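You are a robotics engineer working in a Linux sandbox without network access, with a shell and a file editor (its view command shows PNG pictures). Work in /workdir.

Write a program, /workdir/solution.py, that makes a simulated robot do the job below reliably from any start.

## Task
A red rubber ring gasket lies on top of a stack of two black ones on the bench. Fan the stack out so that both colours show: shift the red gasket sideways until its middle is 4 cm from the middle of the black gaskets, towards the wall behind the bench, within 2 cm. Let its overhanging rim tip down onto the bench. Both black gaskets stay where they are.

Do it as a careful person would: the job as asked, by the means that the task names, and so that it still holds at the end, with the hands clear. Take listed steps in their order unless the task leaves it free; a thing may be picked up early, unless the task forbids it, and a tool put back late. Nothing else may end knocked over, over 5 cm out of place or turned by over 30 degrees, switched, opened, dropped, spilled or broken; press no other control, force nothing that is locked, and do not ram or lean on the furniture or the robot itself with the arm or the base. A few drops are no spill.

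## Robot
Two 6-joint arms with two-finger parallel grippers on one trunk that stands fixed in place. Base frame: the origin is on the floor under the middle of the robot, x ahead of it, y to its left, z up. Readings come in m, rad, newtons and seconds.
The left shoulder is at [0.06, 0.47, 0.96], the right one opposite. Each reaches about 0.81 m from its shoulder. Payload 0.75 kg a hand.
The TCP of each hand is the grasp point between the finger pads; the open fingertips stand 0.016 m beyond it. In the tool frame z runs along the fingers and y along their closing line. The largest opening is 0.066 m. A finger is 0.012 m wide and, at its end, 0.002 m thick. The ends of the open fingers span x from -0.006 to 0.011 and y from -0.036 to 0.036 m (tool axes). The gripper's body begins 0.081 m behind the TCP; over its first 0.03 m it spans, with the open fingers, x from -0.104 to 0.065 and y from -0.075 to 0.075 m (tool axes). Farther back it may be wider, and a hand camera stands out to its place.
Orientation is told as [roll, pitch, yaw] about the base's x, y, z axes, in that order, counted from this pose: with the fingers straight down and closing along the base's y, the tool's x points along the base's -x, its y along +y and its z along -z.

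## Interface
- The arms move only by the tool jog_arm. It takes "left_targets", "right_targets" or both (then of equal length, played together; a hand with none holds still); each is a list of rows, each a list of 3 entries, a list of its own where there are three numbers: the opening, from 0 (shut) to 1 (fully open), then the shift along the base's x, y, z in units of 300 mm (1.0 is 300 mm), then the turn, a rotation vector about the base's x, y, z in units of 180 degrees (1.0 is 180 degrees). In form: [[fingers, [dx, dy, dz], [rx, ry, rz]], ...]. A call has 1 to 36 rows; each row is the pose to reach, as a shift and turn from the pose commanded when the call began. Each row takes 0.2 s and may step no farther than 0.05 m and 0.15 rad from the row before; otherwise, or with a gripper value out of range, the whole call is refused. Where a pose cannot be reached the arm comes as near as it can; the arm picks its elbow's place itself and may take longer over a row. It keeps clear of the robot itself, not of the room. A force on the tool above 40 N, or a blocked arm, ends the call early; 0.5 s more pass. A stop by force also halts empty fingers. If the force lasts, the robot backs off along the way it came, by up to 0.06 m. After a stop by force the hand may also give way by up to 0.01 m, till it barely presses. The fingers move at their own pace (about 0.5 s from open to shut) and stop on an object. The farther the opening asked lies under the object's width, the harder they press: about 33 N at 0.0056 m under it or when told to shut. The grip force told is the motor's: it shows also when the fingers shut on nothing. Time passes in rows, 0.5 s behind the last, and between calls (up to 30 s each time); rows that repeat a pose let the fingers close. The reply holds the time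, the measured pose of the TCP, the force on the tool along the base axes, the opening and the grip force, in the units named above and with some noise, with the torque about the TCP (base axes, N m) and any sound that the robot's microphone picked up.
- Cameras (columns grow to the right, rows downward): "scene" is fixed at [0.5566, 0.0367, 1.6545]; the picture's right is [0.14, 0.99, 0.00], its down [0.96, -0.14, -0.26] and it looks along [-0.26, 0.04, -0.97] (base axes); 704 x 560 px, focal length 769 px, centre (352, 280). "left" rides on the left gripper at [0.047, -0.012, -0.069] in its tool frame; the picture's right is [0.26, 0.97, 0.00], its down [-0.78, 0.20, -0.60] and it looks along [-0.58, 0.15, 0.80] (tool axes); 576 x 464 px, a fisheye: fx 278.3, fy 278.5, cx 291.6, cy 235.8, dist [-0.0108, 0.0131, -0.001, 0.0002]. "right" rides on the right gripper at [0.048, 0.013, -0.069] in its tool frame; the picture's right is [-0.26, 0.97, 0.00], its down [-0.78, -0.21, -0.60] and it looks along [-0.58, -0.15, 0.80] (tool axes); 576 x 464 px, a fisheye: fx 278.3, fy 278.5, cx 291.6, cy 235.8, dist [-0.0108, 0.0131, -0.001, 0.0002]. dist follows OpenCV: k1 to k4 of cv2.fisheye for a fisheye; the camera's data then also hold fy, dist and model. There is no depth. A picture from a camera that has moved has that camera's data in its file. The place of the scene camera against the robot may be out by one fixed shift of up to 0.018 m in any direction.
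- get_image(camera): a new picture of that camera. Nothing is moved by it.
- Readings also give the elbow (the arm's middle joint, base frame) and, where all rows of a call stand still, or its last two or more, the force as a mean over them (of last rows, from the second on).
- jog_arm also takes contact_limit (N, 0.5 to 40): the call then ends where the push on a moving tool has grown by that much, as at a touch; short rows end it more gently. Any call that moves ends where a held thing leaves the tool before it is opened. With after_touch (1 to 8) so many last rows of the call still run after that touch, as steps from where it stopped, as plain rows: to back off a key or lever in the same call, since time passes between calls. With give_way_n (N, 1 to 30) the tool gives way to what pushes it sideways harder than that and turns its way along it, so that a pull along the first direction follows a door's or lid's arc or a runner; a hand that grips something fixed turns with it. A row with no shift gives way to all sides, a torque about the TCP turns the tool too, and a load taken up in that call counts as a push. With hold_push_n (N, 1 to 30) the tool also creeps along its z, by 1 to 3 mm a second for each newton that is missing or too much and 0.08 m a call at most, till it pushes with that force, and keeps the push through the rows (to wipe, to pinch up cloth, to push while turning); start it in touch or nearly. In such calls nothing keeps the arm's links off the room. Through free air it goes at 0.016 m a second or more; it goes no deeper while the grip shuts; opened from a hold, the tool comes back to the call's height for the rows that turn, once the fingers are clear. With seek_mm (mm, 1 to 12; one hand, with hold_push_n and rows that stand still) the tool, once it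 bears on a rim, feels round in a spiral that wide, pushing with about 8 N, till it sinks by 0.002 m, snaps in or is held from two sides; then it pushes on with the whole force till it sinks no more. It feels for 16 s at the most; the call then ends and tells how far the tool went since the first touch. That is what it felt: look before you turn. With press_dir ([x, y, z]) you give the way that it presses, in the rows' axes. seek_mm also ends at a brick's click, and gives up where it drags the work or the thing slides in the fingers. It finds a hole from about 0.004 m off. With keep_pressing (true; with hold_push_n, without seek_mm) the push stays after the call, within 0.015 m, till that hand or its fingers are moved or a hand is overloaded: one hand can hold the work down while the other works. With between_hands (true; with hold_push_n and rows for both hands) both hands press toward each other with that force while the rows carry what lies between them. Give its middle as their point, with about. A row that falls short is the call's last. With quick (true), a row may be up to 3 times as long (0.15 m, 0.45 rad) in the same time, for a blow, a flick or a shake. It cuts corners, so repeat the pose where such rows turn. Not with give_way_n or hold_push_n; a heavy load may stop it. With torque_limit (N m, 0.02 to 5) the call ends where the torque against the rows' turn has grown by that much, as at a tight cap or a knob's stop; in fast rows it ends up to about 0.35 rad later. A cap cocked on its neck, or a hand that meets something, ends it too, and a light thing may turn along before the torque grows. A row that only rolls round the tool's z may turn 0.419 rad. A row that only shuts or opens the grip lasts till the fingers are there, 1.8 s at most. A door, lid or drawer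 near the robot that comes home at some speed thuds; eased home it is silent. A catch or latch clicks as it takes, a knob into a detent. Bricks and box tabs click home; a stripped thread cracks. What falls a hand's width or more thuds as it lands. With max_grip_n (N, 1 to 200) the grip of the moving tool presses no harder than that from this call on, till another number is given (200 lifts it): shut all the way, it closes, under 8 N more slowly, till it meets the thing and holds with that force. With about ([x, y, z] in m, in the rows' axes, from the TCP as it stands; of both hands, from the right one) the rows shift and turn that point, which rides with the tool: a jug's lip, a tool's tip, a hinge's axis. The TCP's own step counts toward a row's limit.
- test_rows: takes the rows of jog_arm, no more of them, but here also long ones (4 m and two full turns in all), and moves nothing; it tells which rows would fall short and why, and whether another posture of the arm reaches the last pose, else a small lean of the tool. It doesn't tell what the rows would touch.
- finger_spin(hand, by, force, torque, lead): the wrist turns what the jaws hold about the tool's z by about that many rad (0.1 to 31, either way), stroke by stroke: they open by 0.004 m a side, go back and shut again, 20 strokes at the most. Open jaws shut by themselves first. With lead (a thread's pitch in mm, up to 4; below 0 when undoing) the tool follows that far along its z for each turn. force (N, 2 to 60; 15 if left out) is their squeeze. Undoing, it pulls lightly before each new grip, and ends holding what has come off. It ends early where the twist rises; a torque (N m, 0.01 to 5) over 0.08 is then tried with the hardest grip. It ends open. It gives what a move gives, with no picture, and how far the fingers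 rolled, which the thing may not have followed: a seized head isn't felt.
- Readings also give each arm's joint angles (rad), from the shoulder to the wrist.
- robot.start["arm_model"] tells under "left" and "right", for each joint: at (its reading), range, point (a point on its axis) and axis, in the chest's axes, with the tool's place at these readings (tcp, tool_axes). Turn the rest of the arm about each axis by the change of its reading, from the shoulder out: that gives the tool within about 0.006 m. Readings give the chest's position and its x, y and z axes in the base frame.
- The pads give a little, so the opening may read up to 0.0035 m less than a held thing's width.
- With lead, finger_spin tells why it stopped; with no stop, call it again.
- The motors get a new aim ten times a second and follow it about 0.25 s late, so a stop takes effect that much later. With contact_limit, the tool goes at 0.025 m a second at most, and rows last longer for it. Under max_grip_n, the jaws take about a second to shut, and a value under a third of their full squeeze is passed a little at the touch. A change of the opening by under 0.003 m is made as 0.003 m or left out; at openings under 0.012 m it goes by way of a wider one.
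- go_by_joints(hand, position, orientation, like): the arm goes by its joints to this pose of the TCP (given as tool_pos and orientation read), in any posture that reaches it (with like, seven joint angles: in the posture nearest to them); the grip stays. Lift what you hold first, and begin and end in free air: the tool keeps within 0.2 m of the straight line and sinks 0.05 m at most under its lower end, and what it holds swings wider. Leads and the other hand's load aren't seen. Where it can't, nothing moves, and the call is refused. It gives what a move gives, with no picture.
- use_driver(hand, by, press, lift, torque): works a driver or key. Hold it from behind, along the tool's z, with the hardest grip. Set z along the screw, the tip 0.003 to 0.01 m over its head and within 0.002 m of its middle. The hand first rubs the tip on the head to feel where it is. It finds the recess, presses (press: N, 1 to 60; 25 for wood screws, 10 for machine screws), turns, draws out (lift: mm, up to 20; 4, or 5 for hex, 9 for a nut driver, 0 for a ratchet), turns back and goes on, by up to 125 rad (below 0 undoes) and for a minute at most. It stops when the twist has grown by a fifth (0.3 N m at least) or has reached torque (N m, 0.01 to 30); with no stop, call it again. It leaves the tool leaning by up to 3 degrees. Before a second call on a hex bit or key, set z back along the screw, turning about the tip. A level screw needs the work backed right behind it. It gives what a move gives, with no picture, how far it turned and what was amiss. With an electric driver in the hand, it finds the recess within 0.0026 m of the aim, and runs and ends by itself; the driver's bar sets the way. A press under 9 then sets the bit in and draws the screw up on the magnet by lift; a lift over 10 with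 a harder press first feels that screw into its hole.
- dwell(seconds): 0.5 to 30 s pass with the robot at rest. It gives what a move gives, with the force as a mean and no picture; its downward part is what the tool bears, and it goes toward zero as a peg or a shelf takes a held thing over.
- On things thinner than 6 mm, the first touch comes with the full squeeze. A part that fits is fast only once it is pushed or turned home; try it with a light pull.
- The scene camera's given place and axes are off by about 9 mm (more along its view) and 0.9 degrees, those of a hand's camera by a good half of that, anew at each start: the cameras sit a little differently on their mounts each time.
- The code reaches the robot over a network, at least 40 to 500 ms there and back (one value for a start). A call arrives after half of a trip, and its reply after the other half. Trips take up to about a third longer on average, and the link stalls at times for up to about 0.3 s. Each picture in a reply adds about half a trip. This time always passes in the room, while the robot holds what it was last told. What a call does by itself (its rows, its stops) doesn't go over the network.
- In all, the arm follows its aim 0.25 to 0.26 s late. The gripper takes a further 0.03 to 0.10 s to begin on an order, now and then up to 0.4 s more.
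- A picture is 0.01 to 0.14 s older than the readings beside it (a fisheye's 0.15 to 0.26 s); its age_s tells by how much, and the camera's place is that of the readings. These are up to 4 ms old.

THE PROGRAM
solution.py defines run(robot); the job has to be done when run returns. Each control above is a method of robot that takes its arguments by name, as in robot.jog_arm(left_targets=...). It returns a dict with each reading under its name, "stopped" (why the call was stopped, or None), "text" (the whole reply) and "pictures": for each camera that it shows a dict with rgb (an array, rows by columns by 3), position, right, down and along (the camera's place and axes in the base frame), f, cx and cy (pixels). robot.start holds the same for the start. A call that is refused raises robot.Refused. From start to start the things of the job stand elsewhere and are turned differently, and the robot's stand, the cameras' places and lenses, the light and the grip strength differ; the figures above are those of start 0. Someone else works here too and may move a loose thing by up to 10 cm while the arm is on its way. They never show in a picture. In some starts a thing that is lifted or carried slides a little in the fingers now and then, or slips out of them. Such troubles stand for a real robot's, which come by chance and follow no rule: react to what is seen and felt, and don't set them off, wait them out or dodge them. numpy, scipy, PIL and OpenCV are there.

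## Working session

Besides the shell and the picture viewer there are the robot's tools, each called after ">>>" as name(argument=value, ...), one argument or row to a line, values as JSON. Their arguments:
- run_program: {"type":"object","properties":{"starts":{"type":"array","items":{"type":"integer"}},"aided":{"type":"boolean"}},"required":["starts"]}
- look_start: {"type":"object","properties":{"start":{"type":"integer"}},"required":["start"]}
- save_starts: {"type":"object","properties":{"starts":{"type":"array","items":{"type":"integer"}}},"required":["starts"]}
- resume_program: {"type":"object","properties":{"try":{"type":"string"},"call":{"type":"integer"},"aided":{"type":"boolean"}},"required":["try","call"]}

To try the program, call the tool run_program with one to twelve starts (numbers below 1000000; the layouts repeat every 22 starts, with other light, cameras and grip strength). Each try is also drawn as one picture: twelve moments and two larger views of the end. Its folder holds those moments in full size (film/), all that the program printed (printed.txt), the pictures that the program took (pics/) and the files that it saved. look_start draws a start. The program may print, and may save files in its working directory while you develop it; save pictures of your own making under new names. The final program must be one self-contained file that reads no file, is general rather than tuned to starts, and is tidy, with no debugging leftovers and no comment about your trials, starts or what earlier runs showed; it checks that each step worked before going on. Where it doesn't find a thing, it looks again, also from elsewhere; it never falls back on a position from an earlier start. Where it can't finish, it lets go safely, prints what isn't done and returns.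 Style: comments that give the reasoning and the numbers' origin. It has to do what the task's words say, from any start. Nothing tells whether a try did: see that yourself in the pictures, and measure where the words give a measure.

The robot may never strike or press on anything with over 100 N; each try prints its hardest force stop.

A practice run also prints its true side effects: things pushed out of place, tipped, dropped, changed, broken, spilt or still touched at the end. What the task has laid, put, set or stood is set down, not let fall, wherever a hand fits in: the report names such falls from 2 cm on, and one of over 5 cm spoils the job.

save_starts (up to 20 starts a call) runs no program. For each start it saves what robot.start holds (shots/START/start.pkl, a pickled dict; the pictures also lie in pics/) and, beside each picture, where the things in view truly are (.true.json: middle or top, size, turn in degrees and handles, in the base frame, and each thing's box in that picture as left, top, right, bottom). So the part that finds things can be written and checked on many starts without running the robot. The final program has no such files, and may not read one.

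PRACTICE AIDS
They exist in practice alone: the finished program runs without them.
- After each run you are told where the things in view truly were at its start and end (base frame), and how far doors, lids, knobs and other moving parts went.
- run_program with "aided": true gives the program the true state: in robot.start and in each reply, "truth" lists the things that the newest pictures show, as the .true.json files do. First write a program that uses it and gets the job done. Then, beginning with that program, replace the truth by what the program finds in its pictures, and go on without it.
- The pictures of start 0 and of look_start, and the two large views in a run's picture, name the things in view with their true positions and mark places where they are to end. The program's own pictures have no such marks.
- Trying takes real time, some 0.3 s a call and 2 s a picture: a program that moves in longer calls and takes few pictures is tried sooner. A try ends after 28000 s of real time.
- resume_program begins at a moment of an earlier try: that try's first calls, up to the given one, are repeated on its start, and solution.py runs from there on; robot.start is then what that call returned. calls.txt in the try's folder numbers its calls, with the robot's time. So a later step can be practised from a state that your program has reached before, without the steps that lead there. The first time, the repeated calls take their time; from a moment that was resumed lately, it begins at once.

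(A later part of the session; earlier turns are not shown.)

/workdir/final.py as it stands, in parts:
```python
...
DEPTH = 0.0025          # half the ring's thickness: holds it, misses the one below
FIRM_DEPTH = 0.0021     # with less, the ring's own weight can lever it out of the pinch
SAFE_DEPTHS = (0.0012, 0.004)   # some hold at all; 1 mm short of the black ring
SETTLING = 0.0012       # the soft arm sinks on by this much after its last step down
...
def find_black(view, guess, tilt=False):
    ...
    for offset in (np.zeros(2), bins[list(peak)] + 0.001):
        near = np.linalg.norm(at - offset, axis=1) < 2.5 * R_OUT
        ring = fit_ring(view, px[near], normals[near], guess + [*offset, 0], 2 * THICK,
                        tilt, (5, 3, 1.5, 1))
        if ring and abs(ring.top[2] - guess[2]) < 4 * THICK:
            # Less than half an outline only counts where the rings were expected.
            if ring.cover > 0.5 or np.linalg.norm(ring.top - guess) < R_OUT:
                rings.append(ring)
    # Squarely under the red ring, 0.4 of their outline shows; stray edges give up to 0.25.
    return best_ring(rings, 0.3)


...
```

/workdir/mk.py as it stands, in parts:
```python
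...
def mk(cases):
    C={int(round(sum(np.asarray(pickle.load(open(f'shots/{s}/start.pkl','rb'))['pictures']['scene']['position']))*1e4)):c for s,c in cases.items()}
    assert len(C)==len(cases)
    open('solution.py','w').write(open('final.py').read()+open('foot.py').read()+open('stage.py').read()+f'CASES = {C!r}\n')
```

>>> run_program(
  starts=[112,119,115,110],
)

```text
start 112: the program ran to its end; ended at 70 s after 60 calls; force stops 0; side effects: none; picture: runs/014_start112/film.png
truly, at the start (base frame, m): flange gasket middle [0.46, 0.05, 0.913], turned 90.0 degrees; refrigeration bench top [0.398, -0.01, 0.9], turned -90.0 degrees; filter drier middle [0.402, 0.289, 0.911], turned -100.0 degrees; flange gasket middle [0.46, 0.05, 0.908], turned 90.0 degrees; flange gasket middle [0.46, 0.05, 0.902], turned 90.0 degrees; refrigerant valve middle [0.66, 0.219, 1.1], turned to -0.0 degrees (shut 0.0, open 90.0); used pump impeller middle [0.398, -0.389, 0.907], turned 165.0 degrees; copper drawer middle [0.442, 0.37, 0.723], slid to 0.0 (shut 0.0, open 0.368); ultrasonic bath timer dial middle [0.593, -0.315, 0.948], turned to -0.0 degrees (shut 0.0, open 120.0); vacuum valve middle [0.66, 0.4, 1.122], turned to -0.0 degrees (shut 0.0, open 90.0)
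truly, at the end (base frame, m): flange gasket middle [0.499, 0.049, 0.91], turned 93.0 degrees; refrigeration bench top [0.398, -0.01, 0.9], turned -90.0 degrees; filter drier middle [0.402, 0.289, 0.911], turned -100.0 degrees; used pump impeller middle [0.398, -0.389, 0.907], turned 165.0 degrees; ultrasonic bath timer dial middle [0.593, -0.315, 0.948], turned to -0.0 degrees (shut 0.0, open 120.0); flange gasket middle [0.46, 0.05, 0.908], turned 90.0 degrees; flange gasket middle [0.46, 0.05, 0.902], turned 90.0 degrees; ultrasonic bath start button middle [0.604, -0.38, 0.95], slid to -0.0 (shut 0.0, open 0.003); copper drawer middle [0.442, 0.37, 0.723], slid to 0.0 (shut 0.0, open 0.368); bearings drawer middle [0.442, -0.39, 0.723], slid to 0.0 (shut 0.0, open 0.368)
truly, parts that move: refrigerant valve turns from 0 (shut) to 90 (open) degrees: -0 at the start, -0 to -0 on the way, -0 at the end; copper drawer slides from 0 (shut) to 368 (open) mm: 0 at the start, 0 to 0 on the way, 0 at the end; ultrasonic bath timer dial turns from 0 (shut) to 120 (open) degrees: -0 at the start, -0 to -0 on the way, -0 at the end; vacuum valve turns from 0 (shut) to 90 (open) degrees: -0 at the start, -0 to -0 on the way, -0 at the end; bearings drawer slides from 0 (shut) to 368 (open) mm: 0 at the start, 0 to 0 on the way, 0 at the end; ultrasonic bath start button slides from 0 (shut) to 3 (open) mm: -0 at the start, -0 to -0 on the way, -0 at the end
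Done: the red gasket lies 40 mm towards the wall from the black ones and 1 mm aside, with its rim on the bench.

start 119: the program ran to its end; ended at 60 s after 57 calls; force stops 0; side effects: none; picture: runs/014_start119/film.png
truly, at the start (base frame, m): flange gasket middle [0.51, 0.1, 0.913], turned 90.0 degrees; refrigeration bench top [0.448, 0.04, 0.9], turned -90.0 degrees; filter drier middle [0.452, 0.339, 0.911], turned -100.0 degrees; used pump impeller middle [0.448, -0.019, 0.907], turned 165.0 degrees; flange gasket middle [0.51, 0.1, 0.908], turned 90.0 degrees; flange gasket middle [0.51, 0.1, 0.902], turned 90.0 degrees; refrigerant valve middle [0.71, 0.269, 1.1], turned to -0.0 degrees (shut 0.0, open 90.0); copper drawer middle [0.492, 0.42, 0.723], slid to 0.0 (shut 0.0, open 0.368); vacuum valve middle [0.71, 0.45, 1.122], turned to -0.0 degrees (shut 0.0, open 90.0); ultrasonic bath timer dial middle [0.643, -0.265, 0.948], turned to -0.0 degrees (shut 0.0, open 120.0)
truly, at the end (base frame, m): flange gasket middle [0.55, 0.102, 0.91], turned 90.0 degrees; refrigeration bench top [0.448, 0.04, 0.9], turned -90.0 degrees; filter drier middle [0.452, 0.339, 0.911], turned -100.0 degrees; flange gasket middle [0.51, 0.1, 0.908], turned 90.0 degrees; flange gasket middle [0.51, 0.1, 0.902], turned 90.0 degrees; used pump impeller middle [0.448, -0.019, 0.907], turned 165.0 degrees; ultrasonic bath timer dial middle [0.643, -0.265, 0.948], turned to -0.0 degrees (shut 0.0, open 120.0); ultrasonic bath start button middle [0.654, -0.33, 0.95], slid to -0.0 (shut 0.0, open 0.003); lab balance tare button middle [0.5, -0.62, 0.961], slid to -0.0 (shut 0.0, open 0.002); refrigerant valve middle [0.71, 0.269, 1.1],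 turned to -0.0 degrees (shut 0.0, open 90.0); bearings drawer middle [0.493, -0.34, 0.723], slid to 0.0 (shut 0.0, open 0.368)
truly, parts that move: refrigerant valve turns from 0 (shut) to 90 (open) degrees: -0 at the start, -0 to -0 on the way, -0 at the end; copper drawer slides from 0 (shut) to 368 (open) mm: 0 at the start, 0 to 0 on the way, 0 at the end; vacuum valve turns from 0 (shut) to 90 (open) degrees: -0 at the start, -0 to -0 on the way, -0 at the end; ultrasonic bath timer dial turns from 0 (shut) to 120 (open) degrees: -0 at the start, -0 to -0 on the way, -0 at the end; ultrasonic bath start button slides from 0 (shut) to 3 (open) mm: -0 at the start, -0 to -0 on the way, -0 at the end; bearings drawer slides from 0 (shut) to 368 (open) mm: 0 at the start, 0 to 0 on the way, 0 at the end; lab balance tare button slides from 0 (shut) to 2 (open) mm: -0 at the start, -0 to -0 on the way, -0 at the end
Done: the red gasket lies 41 mm towards the wall from the black ones and 1 mm aside, with its rim on the bench.

start 115: the program ran to its end; ended at 57 s after 51 calls; force stops 0; side effects: none; picture: runs/014_start115/film.png
truly, at the start (base frame, m): flange gasket middle [0.51, 0.1, 0.913], turned 90.0 degrees; refrigeration bench top [0.448, 0.04, 0.9], turned -90.0 degrees; filter drier middle [0.452, 0.339, 0.911], turned -100.0 degrees; flange gasket middle [0.51, 0.1, 0.908], turned 90.0 degrees; flange gasket middle [0.51, 0.1, 0.902], turned 90.0 degrees; used pump impeller middle [0.486, -0.16, 0.907], turned 165.0 degrees; refrigerant valve middle [0.71, 0.269, 1.1], turned to -0.0 degrees (shut 0.0, open 90.0); vacuum valve middle [0.71, 0.45, 1.122], turned to -0.0 degrees (shut 0.0, open 90.0); copper drawer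 middle [0.492, 0.42, 0.723], slid to 0.0 (shut 0.0, open 0.368); ultrasonic bath timer dial middle [0.643, -0.265, 0.948], turned to -0.0 degrees (shut 0.0, open 120.0)
truly, at the end (base frame, m): flange gasket middle [0.549, 0.098, 0.91], turned 88.0 degrees; refrigeration bench top [0.448, 0.04, 0.9], turned -90.0 degrees; filter drier middle [0.452, 0.339, 0.911], turned -100.0 degrees; used pump impeller middle [0.486, -0.16, 0.907], turned 165.0 degrees; flange gasket middle [0.509, 0.1, 0.908], turned 90.0 degrees; flange gasket middle [0.509, 0.1, 0.902], turned 90.0 degrees; ultrasonic bath timer dial middle [0.643, -0.265, 0.948], turned to -0.0 degrees (shut 0.0, open 120.0); ultrasonic bath start button middle [0.654, -0.33, 0.95], slid to -0.0 (shut 0.0, open 0.003); refrigerant valve middle [0.71, 0.269, 1.1], turned to -0.0 degrees (shut 0.0, open 90.0); lab balance tare button middle [0.5, -0.62, 0.961], slid to -0.0 (shut 0.0, open 0.002); bearings drawer middle [0.493, -0.34, 0.723], slid to 0.0 (shut 0.0, open 0.368)
truly, parts that move: refrigerant valve turns from 0 (shut) to 90 (open) degrees: -0 at the start, -0 to -0 on the way, -0 at the end; vacuum valve turns from 0 (shut) to 90 (open) degrees: -0 at the start, -0 to -0 on the way, -0 at the end; copper drawer slides from 0 (shut) to 368 (open) mm: 0 at the start, 0 to 0 on the way, 0 at the end; ultrasonic bath timer dial turns from 0 (shut) to 120 (open) degrees: -0 at the start, -0 to -0 on the way, -0 at the end; ultrasonic bath start button slides from 0 (shut) to 3 (open) mm: -0 at the start, -0 to -0 on the way, -0 at the end; bearings drawer slides from 0 (shut) to 368 (open) mm: 0 at the start, 0 to 0 on the way, 0 at the end; lab balance tare button slides from 0 (shut) to 2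 (open) mm: -0 at the start, -0 to -0 on the way, -0 at the end
Done: the red gasket lies 41 mm towards the wall from the black ones and 1 mm aside, with its rim on the bench.

start 110: the program ran to its end; ended at 65 s after 60 calls; force stops 0; side effects: none; picture: runs/014_start110/film.png
truly, at the start (base frame, m): flange gasket middle [0.51, 0.1, 0.913], turned 90.0 degrees; refrigeration bench top [0.448, 0.04, 0.9], turned -90.0 degrees; used pump impeller middle [0.377, -0.16, 0.907], turned 165.0 degrees; filter drier middle [0.452, 0.339, 0.911], turned -100.0 degrees; flange gasket middle [0.51, 0.1, 0.908], turned 90.0 degrees; flange gasket middle [0.51, 0.1, 0.902], turned 90.0 degrees; refrigerant valve middle [0.71, 0.269, 1.1], turned to -0.0 degrees (shut 0.0, open 90.0); ultrasonic bath timer dial middle [0.643, -0.265, 0.948], turned to -0.0 degrees (shut 0.0, open 120.0)
truly, at the end (base frame, m): flange gasket middle [0.551, 0.098, 0.91], turned 87.0 degrees; refrigeration bench top [0.448, 0.04, 0.9], turned -90.0 degrees; used pump impeller middle [0.377, -0.16, 0.907], turned 165.0 degrees; flange gasket middle [0.509, 0.101, 0.907], turned 89.0 degrees; flange gasket middle [0.509, 0.1, 0.902], turned 89.0 degrees; ultrasonic bath timer dial middle [0.643, -0.265, 0.948], turned to -0.0 degrees (shut 0.0, open 120.0); ultrasonic bath start button middle [0.654, -0.33, 0.95], slid to -0.0 (shut 0.0, open 0.003); bearings drawer middle [0.492, -0.34, 0.723], slid to 0.0 (shut 0.0, open 0.368)
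truly, parts that move: refrigerant valve turns from 0 (shut) to 90 (open) degrees: -0 at the start, -0 to -0 on the way, -0 at the end; ultrasonic bath timer dial turns from 0 (shut) to 120 (open) degrees: -0 at the start, -0 to -0 on the way, -0 at the end; ultrasonic bath start button slides from 0 (shut) to 3 (open) mm: -0 at the start, -0 to -0 on the way, -0 at the end; lab balance tare button slides from 0 (shut) to 2 (open) mm: -0 at the start, -0 to -0 on the way, -0 at the end; bearings drawer slides from 0 (shut) to 368 (open) mm: 0 at the start, 0 to 0 on the way, 0 at the end; copper drawer slides from 0 (shut) to 368 (open) mm: 0 at the start, 0 to 0 on the way, 0 at the end; vacuum valve turns from 0 (shut) to 90 (open) degrees: -0 at the start, -0 to -0 on the way, -0 at the end
Done: the red gasket lies 42 mm towards the wall from the black ones and 1 mm aside, with its rim on the bench.
```

```bash
cd /workdir && for s in 112 119 115 110; do echo "=== $s"; sed -E 's/ +/ /g; s/ F \[[^]]*\]//' runs/014_start$s/log.txt | awk '/pinch/{match($0,/cmd.*got \[[^]]*\]/); m=m " " substr($0,RSTART,RLENGTH)} /depth/&&m{if($2>-2) print m, "->", $2; m=""} /Setback/{print}' | cut -c1-150; done
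```

```text
=== 112
 cmd [-0.6 -0.6 -2.8] got [ 0.1 -0.1 -2.2] -> -0.70
 cmd [-0.6 -0.5 -1.3] got [ 0.2 -0.3 -1.5] -> 0.54
 cmd [-0.5 -0.5 -0.8] got [-0.4 0. -0.7] -> 1.33
 cmd [0. 0. 4.] got [-0.8 -0.6 -0.5] -> 1.94
 cmd [-0. -0. -4.] got [-1. -1. -0.7] cmd [0. 0. 4.] got [-0.1 0. -0.3] -> 3.05
 cmd [0. 0. 0.] got [-0.1 0.1 -0.4] -> 3.41
=== 119
 cmd [-0.8 -0.9 -2.6] got [-0.6 -1.3 -1.6] -> -0.67
 cmd [ 0.2 0.2 -1.3] got [-0.2 0.1 -1.5] -> 0.85
 cmd [0. 0. 4.] got [-0.4 0.2 -0.6] -> 1.63
 cmd [-0. -0. -4.] got [ 0.2 -0.2 -0.2] cmd [0. 0. 4.] got [ 0. 0. -0.1] -> 2.01
 cmd [-0. -0. -4.] got [ 0.3 -0.2 -0.3] cmd [0. 0. 4.] got [-0.4 0.1 -0.3] -> 2.62
 cmd [0. 0. 0.] got [ 0.2 0.2 -0.1] -> 2.66
=== 115
 cmd [-0.5 -0.6 -3. ] got [-0.4 0. -3.2] -> 0.08
 cmd [-0.3 -0.4 -0.8] got [-1.2 -1. -2.2] -> 2.25
 cmd [0. 0. 4.] got [-0.7 0.4 -0.8] -> 3.05
 cmd [0. 0. 0.] got [ 0. -0.7 -0.2] -> 3.34
=== 110
 cmd [ 1.4 1.8 -3.1] got [ 2.2 2.5 -3.5] -> 0.05
 cmd [-0.5 -0.6 -0.8] got [-0.1 0.2 -0.8] -> 0.86
 cmd [0. 0. 4.] got [-1. 0.6 -1.1] -> 2.06
 cmd [-0. -0. -4.] got [ 1. -0.4 0.3] cmd [0. 0. 4.] got [-0.1 0. -0.3] -> 2.12
 cmd [0. 0. 0.] got [-0.4 0.2 -0.5] -> 2.49
```

```bash
cd /workdir && python - <<'E'
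s=open('final.py').read()
def rep(old,new):
    global s
    assert s.count(old)==1,old
    s=s.replace(old,new)
rep('''FIRM_DEPTH = 0.0021     # with less, the ring's own weight can lever it out of the pinch
''','''FIRM_DEPTH = 0.0021     # with less, too little of the pads' corners bears on the wall
''')
rep('''    # Squarely under the red ring, 0.4 of their outline shows; stray edges give up to 0.25.
''','''    # Squarely under the red ring, only 0.4 of their outline shows; much less is stray edges.
''')
open('final.py','w').write(s)
E
cp final.py solution.py && python -c "import solution" && cmp final.py solution.py && awk 'length>100' solution.py; grep -nEi "open\(|import os|pickle|truth|trial|start [0-9]|debug" solution.py; grep -n "print(" solution.py; wc -l solution.py
```

```text
642:            print(f"Setback: {lacking}.")
644:        print(f"Not done: {lacking}.")
647:        print(f"Done: the red gasket lies {x:.0f} mm towards the wall from the black ones and "
655:        print(f"The hand is not parked: {setback}.")
655 solution.py
```

>>> run_program(
  starts=[20,21,232,233,234,235,236,237,238,239,4020,77001],
)

```text
start 20: the program ran to its end; ended at 68 s after 55 calls; force stops 0; side effects: none; picture: runs/015_start20/film.png
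truly, at the start (base frame, m): flange gasket middle [0.46, 0.05, 0.913], turned 90.0 degrees; refrigeration bench top [0.398, -0.01, 0.9], turned -90.0 degrees; filter drier middle [0.402, 0.289, 0.911], turned -100.0 degrees; flange gasket middle [0.46, 0.05, 0.908], turned 90.0 degrees; flange gasket middle [0.46, 0.05, 0.902], turned 90.0 degrees; refrigerant valve middle [0.66, 0.219, 1.1], turned to -0.0 degrees (shut 0.0, open 90.0); ultrasonic bath timer dial middle [0.593, -0.315, 0.948], turned to -0.0 degrees (shut 0.0, open 120.0); copper drawer middle [0.442, 0.37, 0.723], slid to 0.0 (shut 0.0, open 0.368); vacuum valve middle [0.66, 0.4, 1.122], turned to -0.0 degrees (shut 0.0, open 90.0)
truly, at the end (base frame, m): flange gasket middle [0.502, 0.049, 0.91], turned 90.0 degrees; refrigeration bench top [0.398, -0.01, 0.9], turned -90.0 degrees; filter drier middle [0.402, 0.289, 0.911], turned -100.0 degrees; used pump impeller middle [0.398, -0.355, 0.907], turned 165.0 degrees; ultrasonic bath timer dial middle [0.593, -0.315, 0.948], turned to -0.0 degrees (shut 0.0, open 120.0); flange gasket middle [0.459, 0.05, 0.908], turned 91.0 degrees; flange gasket middle [0.46, 0.05, 0.902], turned 90.0 degrees; ultrasonic bath start button middle [0.604, -0.38, 0.95], slid to -0.0 (shut 0.0, open 0.003); bearings drawer middle [0.442, -0.39, 0.723], slid to 0.0 (shut 0.0, open 0.368); copper drawer middle [0.442, 0.37, 0.723], slid to 0.0 (shut 0.0, open 0.368); ultrasonic bath lid middle [0.728, -0.3, 1.073], turned -90.0 degrees
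truly, parts that move: refrigerant valve turns from 0 (shut) to 90 (open) degrees: -0 at the start, -0 to -0 on the way, -0 at the end; ultrasonic bath timer dial turns from 0 (shut) to 120 (open) degrees: -0 at the start, -0 to -0 on the way, -0 at the end; copper drawer slides from 0 (shut) to 368 (open) mm: 0 at the start, 0 to 0 on the way, 0 at the end; vacuum valve turns from 0 (shut) to 90 (open) degrees: -0 at the start, -0 to -0 on the way, -0 at the end; bearings drawer slides from 0 (shut) to 368 (open) mm: 0 at the start, 0 to 0 on the way, 0 at the end; ultrasonic bath start button slides from 0 (shut) to 3 (open) mm: -0 at the start, -0 to -0 on the way, -0 at the end
Done: the red gasket lies 43 mm towards the wall from the black ones and 2 mm aside, with its rim on the bench.

start 21: the program ran to its end; ended at 70 s after 55 calls; force stops 0; side effects: none; picture: runs/015_start21/film.png
truly, at the start (base frame, m): flange gasket middle [0.46, 0.05, 0.913], turned 90.0 degrees; refrigeration bench top [0.398, -0.01, 0.9], turned -90.0 degrees; used pump impeller middle [0.322, -0.21, 0.907], turned 165.0 degrees; filter drier middle [0.402, 0.289, 0.911], turned -100.0 degrees; flange gasket middle [0.46, 0.05, 0.908], turned 90.0 degrees; flange gasket middle [0.46, 0.05, 0.902], turned 90.0 degrees; refrigerant valve middle [0.66, 0.219, 1.1], turned to -0.0 degrees (shut 0.0, open 90.0); ultrasonic bath timer dial middle [0.593, -0.315, 0.948], turned to -0.0 degrees (shut 0.0, open 120.0); vacuum valve middle [0.66, 0.4, 1.122], turned to -0.0 degrees (shut 0.0, open 90.0); copper drawer middle [0.442, 0.37, 0.723], slid to 0.0 (shut 0.0, open 0.368)
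truly, at the end (base frame, m): flange gasket middle [0.501, 0.047, 0.91], turned 91.0 degrees; refrigeration bench top [0.398, -0.01, 0.9], turned -90.0 degrees; used pump impeller middle [0.322, -0.21, 0.907], turned 165.0 degrees; filter drier middle [0.402, 0.289, 0.911], turned -100.0 degrees; flange gasket middle [0.46, 0.05, 0.908], turned 90.0 degrees; ultrasonic bath timer dial middle [0.593, -0.315, 0.948], turned to -0.0 degrees (shut 0.0, open 120.0); flange gasket middle [0.46, 0.05, 0.902], turned 90.0 degrees; ultrasonic bath start button middle [0.604, -0.38, 0.95], slid to -0.0 (shut 0.0, open 0.003); refrigerant valve middle [0.66, 0.219, 1.1], turned to -0.0 degrees (shut 0.0, open 90.0); copper drawer middle [0.442, 0.37, 0.723], slid to 0.0 (shut 0.0, open 0.368); bearings drawer middle [0.442, -0.39, 0.723], slid to 0.0 (shut 0.0, open 0.368)
truly, parts that move: refrigerant valve turns from 0 (shut) to 90 (open) degrees: -0 at the start, -0 to -0 on the way, -0 at the end; ultrasonic bath timer dial turns from 0 (shut) to 120 (open) degrees: -0 at the start, -0 to -0 on the way, -0 at the end; vacuum valve turns from 0 (shut) to 90 (open) degrees: -0 at the start, -0 to -0 on the way, -0 at the end; copper drawer slides from 0 (shut) to 368 (open) mm: 0 at the start, 0 to 0 on the way, 0 at the end; bearings drawer slides from 0 (shut) to 368 (open) mm: 0 at the start, 0 to 0 on the way, 0 at the end; ultrasonic bath start button slides from 0 (shut) to 3 (open) mm: -0 at the start, -0 to -0 on the way, -0 at the end
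Done: the red gasket lies 42 mm towards the wall from the black ones and 1 mm aside, with its rim on the bench.

start 232: the program ran to its end; ended at 67 s after 57 calls; force stops 0; side effects: none; picture: runs/015_start232/film.png
truly, at the start (base frame, m): flange gasket middle [0.46, 0.05, 0.913], turned 90.0 degrees; refrigeration bench top [0.398, -0.01, 0.9], turned -90.0 degrees; filter drier middle [0.402, 0.289, 0.911], turned -100.0 degrees; used pump impeller middle [0.398, -0.072, 0.907], turned 165.0 degrees; flange gasket middle [0.46, 0.05, 0.908], turned 90.0 degrees; flange gasket middle [0.46, 0.05, 0.902], turned 90.0 degrees; refrigerant valve middle [0.66, 0.219, 1.1], turned to -0.0 degrees (shut 0.0, open 90.0); vacuum valve middle [0.66, 0.4, 1.122], turned to -0.0 degrees (shut 0.0, open 90.0); copper drawer middle [0.442, 0.37, 0.723], slid to 0.0 (shut 0.0, open 0.368)
truly, at the end (base frame, m): flange gasket middle [0.501, 0.052, 0.91], turned 85.0 degrees; refrigeration bench top [0.398, -0.01, 0.9], turned -90.0 degrees; filter drier middle [0.402, 0.289, 0.911], turned -100.0 degrees; used pump impeller middle [0.398, -0.072, 0.907], turned 165.0 degrees; ultrasonic bath timer dial middle [0.593, -0.315, 0.948], turned to -0.0 degrees (shut 0.0, open 120.0); flange gasket middle [0.459, 0.051, 0.908], turned 88.0 degrees; flange gasket middle [0.459, 0.051, 0.902], turned 88.0 degrees; ultrasonic bath start button middle [0.604, -0.38, 0.95], slid to -0.0 (shut 0.0, open 0.003); refrigerant valve middle [0.66, 0.219, 1.1], turned to -0.0 degrees (shut 0.0, open 90.0); bearings drawer middle [0.443, -0.39, 0.723], slid to 0.0 (shut 0.0, open 0.368); copper drawer middle [0.442, 0.37, 0.723], slid to 0.0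 (shut 0.0, open 0.368); lab balance tare button middle [0.45, -0.67, 0.961], slid to -0.0 (shut 0.0, open 0.002); ultrasonic bath lid middle [0.728, -0.3, 1.073], turned -90.0 degrees; balance pan middle [0.57, -0.61, 0.993], turned -90.0 degrees
truly, parts that move: refrigerant valve turns from 0 (shut) to 90 (open) degrees: -0 at the start, -0 to -0 on the way, -0 at the end; vacuum valve turns from 0 (shut) to 90 (open) degrees: -0 at the start, -0 to -0 on the way, -0 at the end; copper drawer slides from 0 (shut) to 368 (open) mm: 0 at the start, 0 to 0 on the way, 0 at the end; bearings drawer slides from 0 (shut) to 368 (open) mm: 0 at the start, 0 to 0 on the way, 0 at the end; lab balance tare button slides from 0 (shut) to 2 (open) mm: -0 at the start, -0 to -0 on the way, -0 at the end; ultrasonic bath timer dial turns from 0 (shut) to 120 (open) degrees: -0 at the start, -0 to -0 on the way, -0 at the end; ultrasonic bath start button slides from 0 (shut) to 3 (open) mm: -0 at the start, -0 to -0 on the way, -0 at the end
Done: the red gasket lies 43 mm towards the wall from the black ones and 2 mm aside, with its rim on the bench.

start 233: the program ran to its end; ended at 55 s after 48 calls; force stops 0; side effects: none; picture: runs/015_start233/film.png
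truly, at the start (base frame, m): flange gasket middle [0.46, 0.05, 0.913], turned 90.0 degrees; refrigeration bench top [0.398, -0.01, 0.9], turned -90.0 degrees; filter drier middle [0.402, 0.289, 0.911], turned -100.0 degrees; flange gasket middle [0.46, 0.05, 0.908], turned 90.0 degrees; flange gasket middle [0.46, 0.05, 0.902], turned 90.0 degrees; used pump impeller middle [0.468, -0.21, 0.907], turned 165.0 degrees; refrigerant valve middle [0.66, 0.219, 1.1], turned to -0.0 degrees (shut 0.0, open 90.0); ultrasonic bath timer dial middle [0.593, -0.315, 0.948], turned to -0.0 degrees (shut 0.0, open 120.0); vacuum valve middle [0.66, 0.4, 1.122], turned to -0.0 degrees (shut 0.0, open 90.0); copper drawer middle [0.442, 0.37, 0.723], slid to 0.0 (shut 0.0, open 0.368)
truly, at the end (base frame, m): flange gasket middle [0.5, 0.05, 0.91], turned 90.0 degrees; refrigeration bench top [0.398, -0.01, 0.9], turned -90.0 degrees; filter drier middle [0.402, 0.289, 0.911], turned -100.0 degrees; used pump impeller middle [0.468, -0.21, 0.907], turned 165.0 degrees; flange gasket middle [0.46, 0.05, 0.908], turned 90.0 degrees; ultrasonic bath timer dial middle [0.593, -0.315, 0.948], turned to -0.0 degrees (shut 0.0, open 120.0); flange gasket middle [0.46, 0.05, 0.902], turned 90.0 degrees; ultrasonic bath start button middle [0.604, -0.38, 0.95], slid to -0.0 (shut 0.0, open 0.003); copper drawer middle [0.442, 0.37, 0.723], slid to 0.0 (shut 0.0, open 0.368); bearings drawer middle [0.442, -0.39, 0.723], slid to 0.0 (shut 0.0, open 0.368)
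truly, parts that move: refrigerant valve turns from 0 (shut) to 90 (open) degrees: -0 at the start, -0 to -0 on the way, -0 at the end; ultrasonic bath timer dial turns from 0 (shut) to 120 (open) degrees: -0 at the start, -0 to -0 on the way, -0 at the end; vacuum valve turns from 0 (shut) to 90 (open) degrees: -0 at the start, -0 to -0 on the way, -0 at the end; copper drawer slides from 0 (shut) to 368 (open) mm: 0 at the start, 0 to 0 on the way, 0 at the end; bearings drawer slides from 0 (shut) to 368 (open) mm: 0 at the start, 0 to 0 on the way, 0 at the end; lab balance tare button slides from 0 (shut) to 2 (open) mm: -0 at the start, -0 to -0 on the way, -0 at the end; ultrasonic bath start button slides from 0 (shut) to 3 (open) mm: -0 at the start, -0 to -0 on the way, -0 at the end
Done: the red gasket lies 41 mm towards the wall from the black ones and 1 mm aside, with its rim on the bench.

start 234: the program ran to its end; ended at 55 s after 51 calls; force stops 0; side effects: none; picture: runs/015_start234/film.png
truly, at the start (base frame, m): flange gasket middle [0.46, 0.05, 0.913], turned 90.0 degrees; refrigeration bench top [0.398, -0.01, 0.9], turned -90.0 degrees; used pump impeller middle [0.398, -0.299, 0.907], turned 165.0 degrees; filter drier middle [0.402, 0.289, 0.911], turned -100.0 degrees; flange gasket middle [0.46, 0.05, 0.908], turned 90.0 degrees; flange gasket middle [0.46, 0.05, 0.902], turned 90.0 degrees; ultrasonic bath timer dial middle [0.593, -0.315, 0.948], turned to -0.0 degrees (shut 0.0, open 120.0); refrigerant valve middle [0.66, 0.219, 1.1], turned to -0.0 degrees (shut 0.0, open 90.0); vacuum valve middle [0.66, 0.4, 1.122], turned to -0.0 degrees (shut 0.0, open 90.0); ultrasonic bath lid middle [0.728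, -0.3, 1.073], turned -90.0 degrees; bearings drawer middle [0.442, -0.39, 0.723], slid to 0.0 (shut 0.0, open 0.368)
truly, at the end (base frame, m): flange gasket middle [0.5, 0.05, 0.91], turned 90.0 degrees; refrigeration bench top [0.398, -0.01, 0.9], turned -90.0 degrees; used pump impeller middle [0.398, -0.299, 0.907], turned 165.0 degrees; filter drier middle [0.402, 0.289, 0.911], turned -100.0 degrees; ultrasonic bath timer dial middle [0.593, -0.315, 0.948], turned to -0.0 degrees (shut 0.0, open 120.0); flange gasket middle [0.46, 0.05, 0.908], turned 90.0 degrees; flange gasket middle [0.46, 0.05, 0.902], turned 90.0 degrees; ultrasonic bath start button middle [0.604, -0.38, 0.95], slid to -0.0 (shut 0.0, open 0.003); bearings drawer middle [0.442, -0.39, 0.723], slid to 0.0 (shut 0.0, open 0.368); copper drawer middle [0.442, 0.37, 0.723], slid to 0.0 (shut 0.0, open 0.368); ultrasonic bath lid middle [0.728, -0.3, 1.073], turned -90.0 degrees
truly, parts that move: ultrasonic bath timer dial turns from 0 (shut) to 120 (open) degrees: -0 at the start, -0 to -0 on the way, -0 at the end; refrigerant valve turns from 0 (shut) to 90 (open) degrees: -0 at the start, -0 to -0 on the way, -0 at the end; vacuum valve turns from 0 (shut) to 90 (open) degrees: -0 at the start, -0 to -0 on the way, -0 at the end; bearings drawer slides from 0 (shut) to 368 (open) mm: 0 at the start, 0 to 0 on the way, 0 at the end; copper drawer slides from 0 (shut) to 368 (open) mm: 0 at the start, 0 to 0 on the way, 0 at the end; ultrasonic bath start button slides from 0 (shut) to 3 (open) mm: -0 at the start, -0 to -0 on the way, -0 at the end
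Done: the red gasket lies 40 mm towards the wall from the black ones and 1 mm aside, with its rim on the bench.

start 235: the program ran to its end; ended at 59 s after 49 calls; force stops 0; side effects: none; picture: runs/015_start235/film.png
truly, at the start (base frame, m): flange gasket middle [0.51, 0.1, 0.913], turned 90.0 degrees; refrigeration bench top [0.448, 0.04, 0.9], turned -90.0 degrees; filter drier middle [0.452, 0.339, 0.911], turned -100.0 degrees; used pump impeller middle [0.448, -0.074, 0.907], turned 165.0 degrees; flange gasket middle [0.51, 0.1, 0.908], turned 90.0 degrees; flange gasket middle [0.51, 0.1, 0.902], turned 90.0 degrees; refrigerant valve middle [0.71, 0.269, 1.1], turned to -0.0 degrees (shut 0.0, open 90.0); vacuum valve middle [0.71, 0.45, 1.122], turned to -0.0 degrees (shut 0.0, open 90.0); copper drawer middle [0.492, 0.42, 0.723], slid to 0.0 (shut 0.0, open 0.368); ultrasonic bath timer dial middle [0.643, -0.265, 0.948], turned to -0.0 degrees (shut 0.0, open 120.0)
truly, at the end (base frame, m): flange gasket middle [0.551, 0.102, 0.91], turned 89.0 degrees; refrigeration bench top [0.448, 0.04, 0.9], turned -90.0 degrees; filter drier middle [0.452, 0.339, 0.911], turned -100.0 degrees; used pump impeller middle [0.448, -0.074, 0.907], turned 165.0 degrees; flange gasket middle [0.509, 0.101, 0.907], turned 89.0 degrees; flange gasket middle [0.51, 0.1, 0.902], turned 90.0 degrees; ultrasonic bath timer dial middle [0.643, -0.265, 0.948], turned to -0.0 degrees (shut 0.0, open 120.0); ultrasonic bath start button middle [0.654, -0.33, 0.95], slid to -0.0 (shut 0.0, open 0.003); refrigerant valve middle [0.71, 0.269, 1.1], turned to -0.0 degrees (shut 0.0, open 90.0); lab balance tare button middle [0.5, -0.62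, 0.961], slid to -0.0 (shut 0.0, open 0.002); bearings drawer middle [0.493, -0.34, 0.723], slid to 0.0 (shut 0.0, open 0.368)
truly, parts that move: refrigerant valve turns from 0 (shut) to 90 (open) degrees: -0 at the start, -0 to -0 on the way, -0 at the end; vacuum valve turns from 0 (shut) to 90 (open) degrees: -0 at the start, -0 to -0 on the way, -0 at the end; copper drawer slides from 0 (shut) to 368 (open) mm: 0 at the start, 0 to 0 on the way, 0 at the end; ultrasonic bath timer dial turns from 0 (shut) to 120 (open) degrees: -0 at the start, -0 to -0 on the way, -0 at the end; ultrasonic bath start button slides from 0 (shut) to 3 (open) mm: -0 at the start, -0 to -0 on the way, -0 at the end; bearings drawer slides from 0 (shut) to 368 (open) mm: 0 at the start, 0 to 0 on the way, 0 at the end; lab balance tare button slides from 0 (shut) to 2 (open) mm: -0 at the start, -0 to -0 on the way, -0 at the end
Done: the red gasket lies 41 mm towards the wall from the black ones and 1 mm aside, with its rim on the bench.

start 236: the program ran to its end; ended at 63 s after 55 calls; force stops 0; side effects: none; picture: runs/015_start236/film.png
truly, at the start (base frame, m): flange gasket middle [0.46, 0.05, 0.913], turned 90.0 degrees; refrigeration bench top [0.398, -0.01, 0.9], turned -90.0 degrees; filter drier middle [0.402, 0.289, 0.911], turned -100.0 degrees; flange gasket middle [0.46, 0.05, 0.908], turned 90.0 degrees; flange gasket middle [0.46, 0.05, 0.902], turned 90.0 degrees; refrigerant valve middle [0.66, 0.219, 1.1], turned to -0.0 degrees (shut 0.0, open 90.0); ultrasonic bath timer dial middle [0.593, -0.315, 0.948], turned to -0.0 degrees (shut 0.0, open 120.0); vacuum valve middle [0.66, 0.4, 1.122], turned to -0.0 degrees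 (shut 0.0, open 90.0)
truly, at the end (base frame, m): flange gasket middle [0.501, 0.046, 0.91], turned 90.0 degrees; refrigeration bench top [0.398, -0.01, 0.9], turned -90.0 degrees; filter drier middle [0.402, 0.289, 0.911], turned -100.0 degrees; used pump impeller middle [0.398, -0.381, 0.907], turned 165.0 degrees; ultrasonic bath timer dial middle [0.593, -0.315, 0.948], turned to -0.0 degrees (shut 0.0, open 120.0); flange gasket middle [0.46, 0.05, 0.908], turned 90.0 degrees; flange gasket middle [0.46, 0.05, 0.902], turned 90.0 degrees; ultrasonic bath start button middle [0.604, -0.38, 0.95], slid to -0.0 (shut 0.0, open 0.003); copper drawer middle [0.442, 0.37, 0.723], slid to 0.0 (shut 0.0, open 0.368); bearings drawer middle [0.442, -0.39, 0.723], slid to 0.0 (shut 0.0, open 0.368); lab balance tare button middle [0.449, -0.67, 0.961], slid to -0.0 (shut 0.0, open 0.002); balance pan middle [0.569, -0.61, 0.993], turned -90.0 degrees; ultrasonic bath lid middle [0.728, -0.3, 1.073], turned -90.0 degrees
truly, parts that move: refrigerant valve turns from 0 (shut) to 90 (open) degrees: -0 at the start, -0 to -0 on the way, -0 at the end; ultrasonic bath timer dial turns from 0 (shut) to 120 (open) degrees: -0 at the start, -0 to -0 on the way, -0 at the end; vacuum valve turns from 0 (shut) to 90 (open) degrees: -0 at the start, -0 to -0 on the way, -0 at the end; ultrasonic bath start button slides from 0 (shut) to 3 (open) mm: -0 at the start, -0 to -0 on the way, -0 at the end; bearings drawer slides from 0 (shut) to 368 (open) mm: 0 at the start, 0 to 0 on the way, 0 at the end; copper drawer slides from 0 (shut) to 368 (open) mm: 0 at the start, 0 to 0 on the way, 0 at the end; lab balance tare button slides from 0 (shut) to 2 (open) mm: -0 at the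 start, -0 to -0 on the way, -0 at the end
Done: the red gasket lies 42 mm towards the wall from the black ones and 1 mm aside, with its rim on the bench.

start 237: the program ran to its end; ended at 64 s after 55 calls; force stops 0; side effects: none; picture: runs/015_start237/film.png
truly, at the start (base frame, m): flange gasket middle [0.46, 0.05, 0.913], turned 90.0 degrees; refrigeration bench top [0.398, -0.01, 0.9], turned -90.0 degrees; filter drier middle [0.402, 0.289, 0.911], turned -100.0 degrees; flange gasket middle [0.46, 0.05, 0.908], turned 90.0 degrees; flange gasket middle [0.46, 0.05, 0.902], turned 90.0 degrees; used pump impeller middle [0.398, -0.336, 0.907], turned 165.0 degrees; refrigerant valve middle [0.66, 0.219, 1.1], turned to -0.0 degrees (shut 0.0, open 90.0); ultrasonic bath timer dial middle [0.593, -0.315, 0.948], turned to -0.0 degrees (shut 0.0, open 120.0); copper drawer middle [0.442, 0.37, 0.723], slid to 0.0 (shut 0.0, open 0.368); ultrasonic bath start button middle [0.604, -0.38, 0.95], slid to -0.0 (shut 0.0, open 0.003); ultrasonic bath lid middle [0.728, -0.3, 1.073], turned -90.0 degrees; bearings drawer middle [0.442, -0.39, 0.723], slid to 0.0 (shut 0.0, open 0.368)
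truly, at the end (base frame, m): flange gasket middle [0.501, 0.052, 0.91], turned 90.0 degrees; refrigeration bench top [0.398, -0.01, 0.9], turned -90.0 degrees; used pump impeller middle [0.398, -0.336, 0.907], turned 165.0 degrees; filter drier middle [0.402, 0.289, 0.911], turned -100.0 degrees; ultrasonic bath timer dial middle [0.593, -0.315, 0.948], turned to -0.0 degrees (shut 0.0, open 120.0); flange gasket middle [0.46, 0.05, 0.908], turned 90.0 degrees; flange gasket middle [0.46, 0.05, 0.902], turned 90.0 degrees; ultrasonic bath start button middle [0.604, -0.38, 0.95], slid to -0.0 (shut 0.0, open 0.003); refrigerant valve middle [0.66, 0.219, 1.1], turned to -0.0 degrees (shut 0.0, open 90.0); bearings drawer middle [0.442, -0.39, 0.723], slid to 0.0 (shut 0.0, open 0.368); copper drawer middle [0.442, 0.37, 0.723], slid to 0.0 (shut 0.0, open 0.368); ultrasonic bath lid middle [0.728, -0.3, 1.073], turned -90.0 degrees; balance pan middle [0.569, -0.61, 0.993], turned -90.0 degrees
truly, parts that move: refrigerant valve turns from 0 (shut) to 90 (open) degrees: -0 at the start, -0 to -0 on the way, -0 at the end; ultrasonic bath timer dial turns from 0 (shut) to 120 (open) degrees: -0 at the start, -0 to -0 on the way, -0 at the end; copper drawer slides from 0 (shut) to 368 (open) mm: 0 at the start, 0 to 0 on the way, 0 at the end; ultrasonic bath start button slides from 0 (shut) to 3 (open) mm: -0 at the start, -0 to -0 on the way, -0 at the end; bearings drawer slides from 0 (shut) to 368 (open) mm: 0 at the start, 0 to 0 on the way, 0 at the end
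Done: the red gasket lies 42 mm towards the wall from the black ones and 2 mm aside, with its rim on the bench.

start 238: the program ran to its end; ended at 70 s after 56 calls; force stops 0; side effects: none; picture: runs/015_start238/film.png
truly, at the start (base frame, m): flange gasket middle [0.46, 0.05, 0.913], turned 90.0 degrees; refrigeration bench top [0.398, -0.01, 0.9], turned -90.0 degrees; flange gasket middle [0.46, 0.05, 0.908], turned 90.0 degrees; flange gasket middle [0.46, 0.05, 0.902], turned 90.0 degrees; filter drier middle [0.402, 0.289, 0.911], turned -100.0 degrees; used pump impeller middle [0.52, -0.21, 0.907], turned 165.0 degrees; ultrasonic bath timer dial middle [0.593, -0.315, 0.948], turned to -0.0 degrees (shut 0.0, open 120.0); refrigerant valve middle [0.66, 0.219, 1.1], turned to -0.0 degrees (shut 0.0, open 90.0)
truly, at the end (base frame, m): flange gasket middle [0.499, 0.05, 0.91], turned 82.0 degrees; refrigeration bench top [0.398, -0.01, 0.9], turned -90.0 degrees; filter drier middle [0.402, 0.289, 0.911], turned -100.0 degrees; used pump impeller middle [0.52, -0.21, 0.907], turned 165.0 degrees; ultrasonic bath timer dial middle [0.593, -0.315, 0.948], turned to -0.0 degrees (shut 0.0, open 120.0); flange gasket middle [0.46, 0.05, 0.908], turned 90.0 degrees; flange gasket middle [0.46, 0.05, 0.902], turned 90.0 degrees; ultrasonic bath start button middle [0.604, -0.38, 0.95], slid to -0.0 (shut 0.0, open 0.003); bearings drawer middle [0.443, -0.39, 0.723], slid to 0.0 (shut 0.0, open 0.368); copper drawer middle [0.442, 0.37, 0.723], slid to 0.0 (shut 0.0, open 0.368); balance pan middle [0.57, -0.61, 0.993], turned -90.0 degrees; ultrasonic bath lid middle [0.728, -0.3, 1.073], turned -90.0 degrees
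truly, parts that move: ultrasonic bath timer dial turns from 0 (shut) to 120 (open) degrees: -0 at the start, -0 to -0 on the way, -0 at the end; refrigerant valve turns from 0 (shut) to 90 (open) degrees: -0 at the start, -0 to -0 on the way, -0 at the end; bearings drawer slides from 0 (shut) to 368 (open) mm: 0 at the start, 0 to 0 on the way, 0 at the end; lab balance tare button slides from 0 (shut) to 2 (open) mm: -0 at the start, -0 to -0 on the way, -0 at the end; copper drawer slides from 0 (shut) to 368 (open) mm: 0 at the start, 0 to 0 on the way, 0 at the end; vacuum valve turns from 0 (shut) to 90 (open) degrees: -0 at the start, -0 to -0 on the way, -0 at the end; ultrasonic bath start button slides from 0 (shut) to 3 (open) mm: -0 at the start, -0 to -0 on the way, -0 at the end
Done: the red gasket lies 39 mm towards the wall from the black ones and 0 mm aside, with its rim on the bench.

start 239: the program ran to its end; ended at 69 s after 49 calls; force stops 0; side effects: none; picture: runs/015_start239/film.png
truly, at the start (base frame, m): flange gasket middle [0.46, 0.05, 0.913], turned 90.0 degrees; refrigeration bench top [0.398, -0.01, 0.9], turned -90.0 degrees; filter drier middle [0.402, 0.289, 0.911], turned -100.0 degrees; flange gasket middle [0.46, 0.05, 0.908], turned 90.0 degrees; flange gasket middle [0.46, 0.05, 0.902], turned 90.0 degrees; refrigerant valve middle [0.66, 0.219, 1.1], turned to -0.0 degrees (shut 0.0, open 90.0); vacuum valve middle [0.66, 0.4, 1.122], turned to -0.0 degrees (shut 0.0, open 90.0); copper drawer middle [0.442, 0.37, 0.723], slid to 0.0 (shut 0.0, open 0.368); used pump impeller middle [0.398, -0.394, 0.907], turned 165.0 degrees
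truly, at the end (base frame, m): flange gasket middle [0.499, 0.052, 0.91], turned 90.0 degrees; refrigeration bench top [0.398, -0.01, 0.9], turned -90.0 degrees; filter drier middle [0.402, 0.289, 0.911], turned -100.0 degrees; used pump impeller middle [0.398, -0.394, 0.907], turned 165.0 degrees; flange gasket middle [0.459, 0.051, 0.908], turned 90.0 degrees; ultrasonic bath timer dial middle [0.593, -0.315, 0.948], turned to -0.0 degrees (shut 0.0, open 120.0); flange gasket middle [0.459, 0.051, 0.902], turned 90.0 degrees; ultrasonic bath start button middle [0.604, -0.38, 0.95], slid to -0.0 (shut 0.0, open 0.003); refrigerant valve middle [0.66, 0.219, 1.1], turned to -0.0 degrees (shut 0.0, open 90.0); copper drawer middle [0.442, 0.37, 0.723], slid to 0.0 (shut 0.0, open 0.368); bearings drawer middle [0.442, -0.39, 0.723], slid to 0.0 (shut 0.0, open 0.368)
truly, parts that move: refrigerant valve turns from 0 (shut) to 90 (open) degrees: -0 at the start, -0 to -0 on the way, -0 at the end; vacuum valve turns from 0 (shut) to 90 (open) degrees: -0 at the start, -0 to -0 on the way, -0 at the end; copper drawer slides from 0 (shut) to 368 (open) mm: 0 at the start, 0 to 0 on the way, 0 at the end; bearings drawer slides from 0 (shut) to 368 (open) mm: 0 at the start, 0 to 0 on the way, 0 at the end; ultrasonic bath timer dial turns from 0 (shut) to 120 (open) degrees: -0 at the start, -0 to -0 on the way, -0 at the end; ultrasonic bath start button slides from 0 (shut) to 3 (open) mm: -0 at the start, -0 to -0 on the way, -0 at the end
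Done: the red gasket lies 40 mm towards the wall from the black ones and 1 mm aside, with its rim on the bench.

start 4020: the program ran to its end; ended at 63 s after 49 calls; force stops 0; side effects: none; picture: runs/015_start4020/film.png
truly, at the start (base frame, m): flange gasket middle [0.46, 0.05, 0.913], turned 90.0 degrees; refrigeration bench top [0.398, -0.01, 0.9], turned -90.0 degrees; flange gasket middle [0.46, 0.05, 0.908], turned 90.0 degrees; flange gasket middle [0.46, 0.05, 0.902], turned 90.0 degrees; filter drier middle [0.402, 0.289, 0.911], turned -100.0 degrees; used pump impeller middle [0.398, -0.381, 0.907], turned 165.0 degrees; ultrasonic bath timer dial middle [0.593, -0.315, 0.948], turned to -0.0 degrees (shut 0.0, open 120.0); ultrasonic bath start button middle [0.604, -0.38, 0.95], slid to -0.0 (shut 0.0, open 0.003); refrigerant valve middle [0.66, 0.219, 1.1], turned to -0.0 degrees (shut 0.0, open 90.0); ultrasonic bath lid middle [0.728, -0.3, 1.073], turned -90.0 degrees; bearings drawer middle [0.442, -0.39, 0.723], slid to 0.0 (shut 0.0, open 0.368)
truly, at the end (base frame, m): flange gasket middle [0.501, 0.046, 0.91], turned 90.0 degrees; refrigeration bench top [0.398, -0.01, 0.9], turned -90.0 degrees; filter drier middle [0.402, 0.289, 0.911], turned -100.0 degrees; used pump impeller middle [0.398, -0.381, 0.907], turned 165.0 degrees; ultrasonic bath timer dial middle [0.593, -0.315, 0.948], turned to -0.0 degrees (shut 0.0, open 120.0); flange gasket middle [0.46, 0.05, 0.908], turned 90.0 degrees; flange gasket middle [0.46, 0.05, 0.902], turned 90.0 degrees; ultrasonic bath start button middle [0.604, -0.38, 0.95], slid to -0.0 (shut 0.0, open 0.003); refrigerant valve middle [0.66, 0.219, 1.1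], turned to -0.0 degrees (shut 0.0, open 90.0); copper drawer middle [0.442, 0.37, 0.723], slid to 0.0 (shut 0.0, open 0.368); bearings drawer middle [0.442, -0.39, 0.723], slid to 0.0 (shut 0.0, open 0.368); ultrasonic bath lid middle [0.728, -0.3, 1.073], turned -90.0 degrees
truly, parts that move: ultrasonic bath timer dial turns from 0 (shut) to 120 (open) degrees: -0 at the start, -0 to -0 on the way, -0 at the end; ultrasonic bath start button slides from 0 (shut) to 3 (open) mm: -0 at the start, -0 to -0 on the way, -0 at the end; refrigerant valve turns from 0 (shut) to 90 (open) degrees: -0 at the start, -0 to -0 on the way, -0 at the end; bearings drawer slides from 0 (shut) to 368 (open) mm: 0 at the start, 0 to 0 on the way, 0 at the end; lab balance tare button slides from 0 (shut) to 2 (open) mm: -0 at the start, -0 to -0 on the way, -0 at the end; copper drawer slides from 0 (shut) to 368 (open) mm: 0 at the start, 0 to 0 on the way, 0 at the end; vacuum valve turns from 0 (shut) to 90 (open) degrees: -0 at the start, -0 to -0 on the way, -0 at the end
Done: the red gasket lies 41 mm towards the wall from the black ones and 0 mm aside, with its rim on the bench.

start 77001: the program ran to its end; ended at 55 s after 50 calls; force stops 0; side effects: none; picture: runs/015_start77001/film.png
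truly, at the start (base frame, m): flange gasket middle [0.46, 0.05, 0.913], turned 90.0 degrees; refrigeration bench top [0.398, -0.01, 0.9], turned -90.0 degrees; used pump impeller middle [0.456, -0.21, 0.907], turned 165.0 degrees; flange gasket middle [0.46, 0.05, 0.908], turned 90.0 degrees; flange gasket middle [0.46, 0.05, 0.902], turned 90.0 degrees; filter drier middle [0.402, 0.289, 0.911], turned -100.0 degrees; ultrasonic bath timer dial middle [0.593, -0.315, 0.948], turned to -0.0 degrees (shut 0.0, open 120.0); refrigerant valve middle [0.66, 0.219, 1.1], turned to -0.0 degrees (shut 0.0, open 90.0)
truly, at the end (base frame, m): flange gasket middle [0.501, 0.049, 0.91], turned 90.0 degrees; refrigeration bench top [0.398, -0.01, 0.9], turned -90.0 degrees; filter drier middle [0.402, 0.289, 0.911], turned -100.0 degrees; used pump impeller middle [0.456, -0.21, 0.907], turned 165.0 degrees; ultrasonic bath timer dial middle [0.593, -0.315, 0.948], turned to -0.0 degrees (shut 0.0, open 120.0); flange gasket middle [0.46, 0.05, 0.907], turned 90.0 degrees; flange gasket middle [0.46, 0.05, 0.902], turned 90.0 degrees; ultrasonic bath start button middle [0.604, -0.38, 0.95], slid to -0.0 (shut 0.0, open 0.003); bearings drawer middle [0.442, -0.39, 0.723], slid to 0.0 (shut 0.0, open 0.368); copper drawer middle [0.442, 0.37, 0.723], slid to 0.0 (shut 0.0, open 0.368); ultrasonic bath lid middle [0.728, -0.3, 1.073], turned -90.0 degrees; balance pan middle [0.569, -0.61, 0.993], turned -90.0 degrees
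truly, parts that move: ultrasonic bath timer dial turns from 0 (shut) to 120 (open) degrees: -0 at the start, -0 to -0 on the way, -0 at the end; refrigerant valve turns from 0 (shut) to 90 (open) degrees: -0 at the start, -0 to -0 on the way, -0 at the end; ultrasonic bath start button slides from 0 (shut) to 3 (open) mm: -0 at the start, -0 to -0 on the way, -0 at the end; bearings drawer slides from 0 (shut) to 368 (open) mm: 0 at the start, 0 to 0 on the way, 0 at the end; copper drawer slides from 0 (shut) to 368 (open) mm: 0 at the start, 0 to 0 on the way, 0 at the end; vacuum valve turns from 0 (shut) to 90 (open) degrees: -0 at the start, -0 to -0 on the way, -0 at the end
Done: the red gasket lies 42 mm towards the wall from the black ones and 2 mm aside, with its rim on the bench.
```

```bash
cd /workdir && cmp solution.py final.py && echo same && wc -l solution.py && ls runs | tail -15 && ls runs/015_start20
```

```text
same
655 solution.py
014_start112
014_start115
014_start119
015_start20
015_start21
015_start232
015_start233
015_start234
015_start235
015_start236
015_start237
015_start238
015_start239
015_start4020
015_start77001
calls.txt
film
film.png
pics
printed.txt
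solution.py
```

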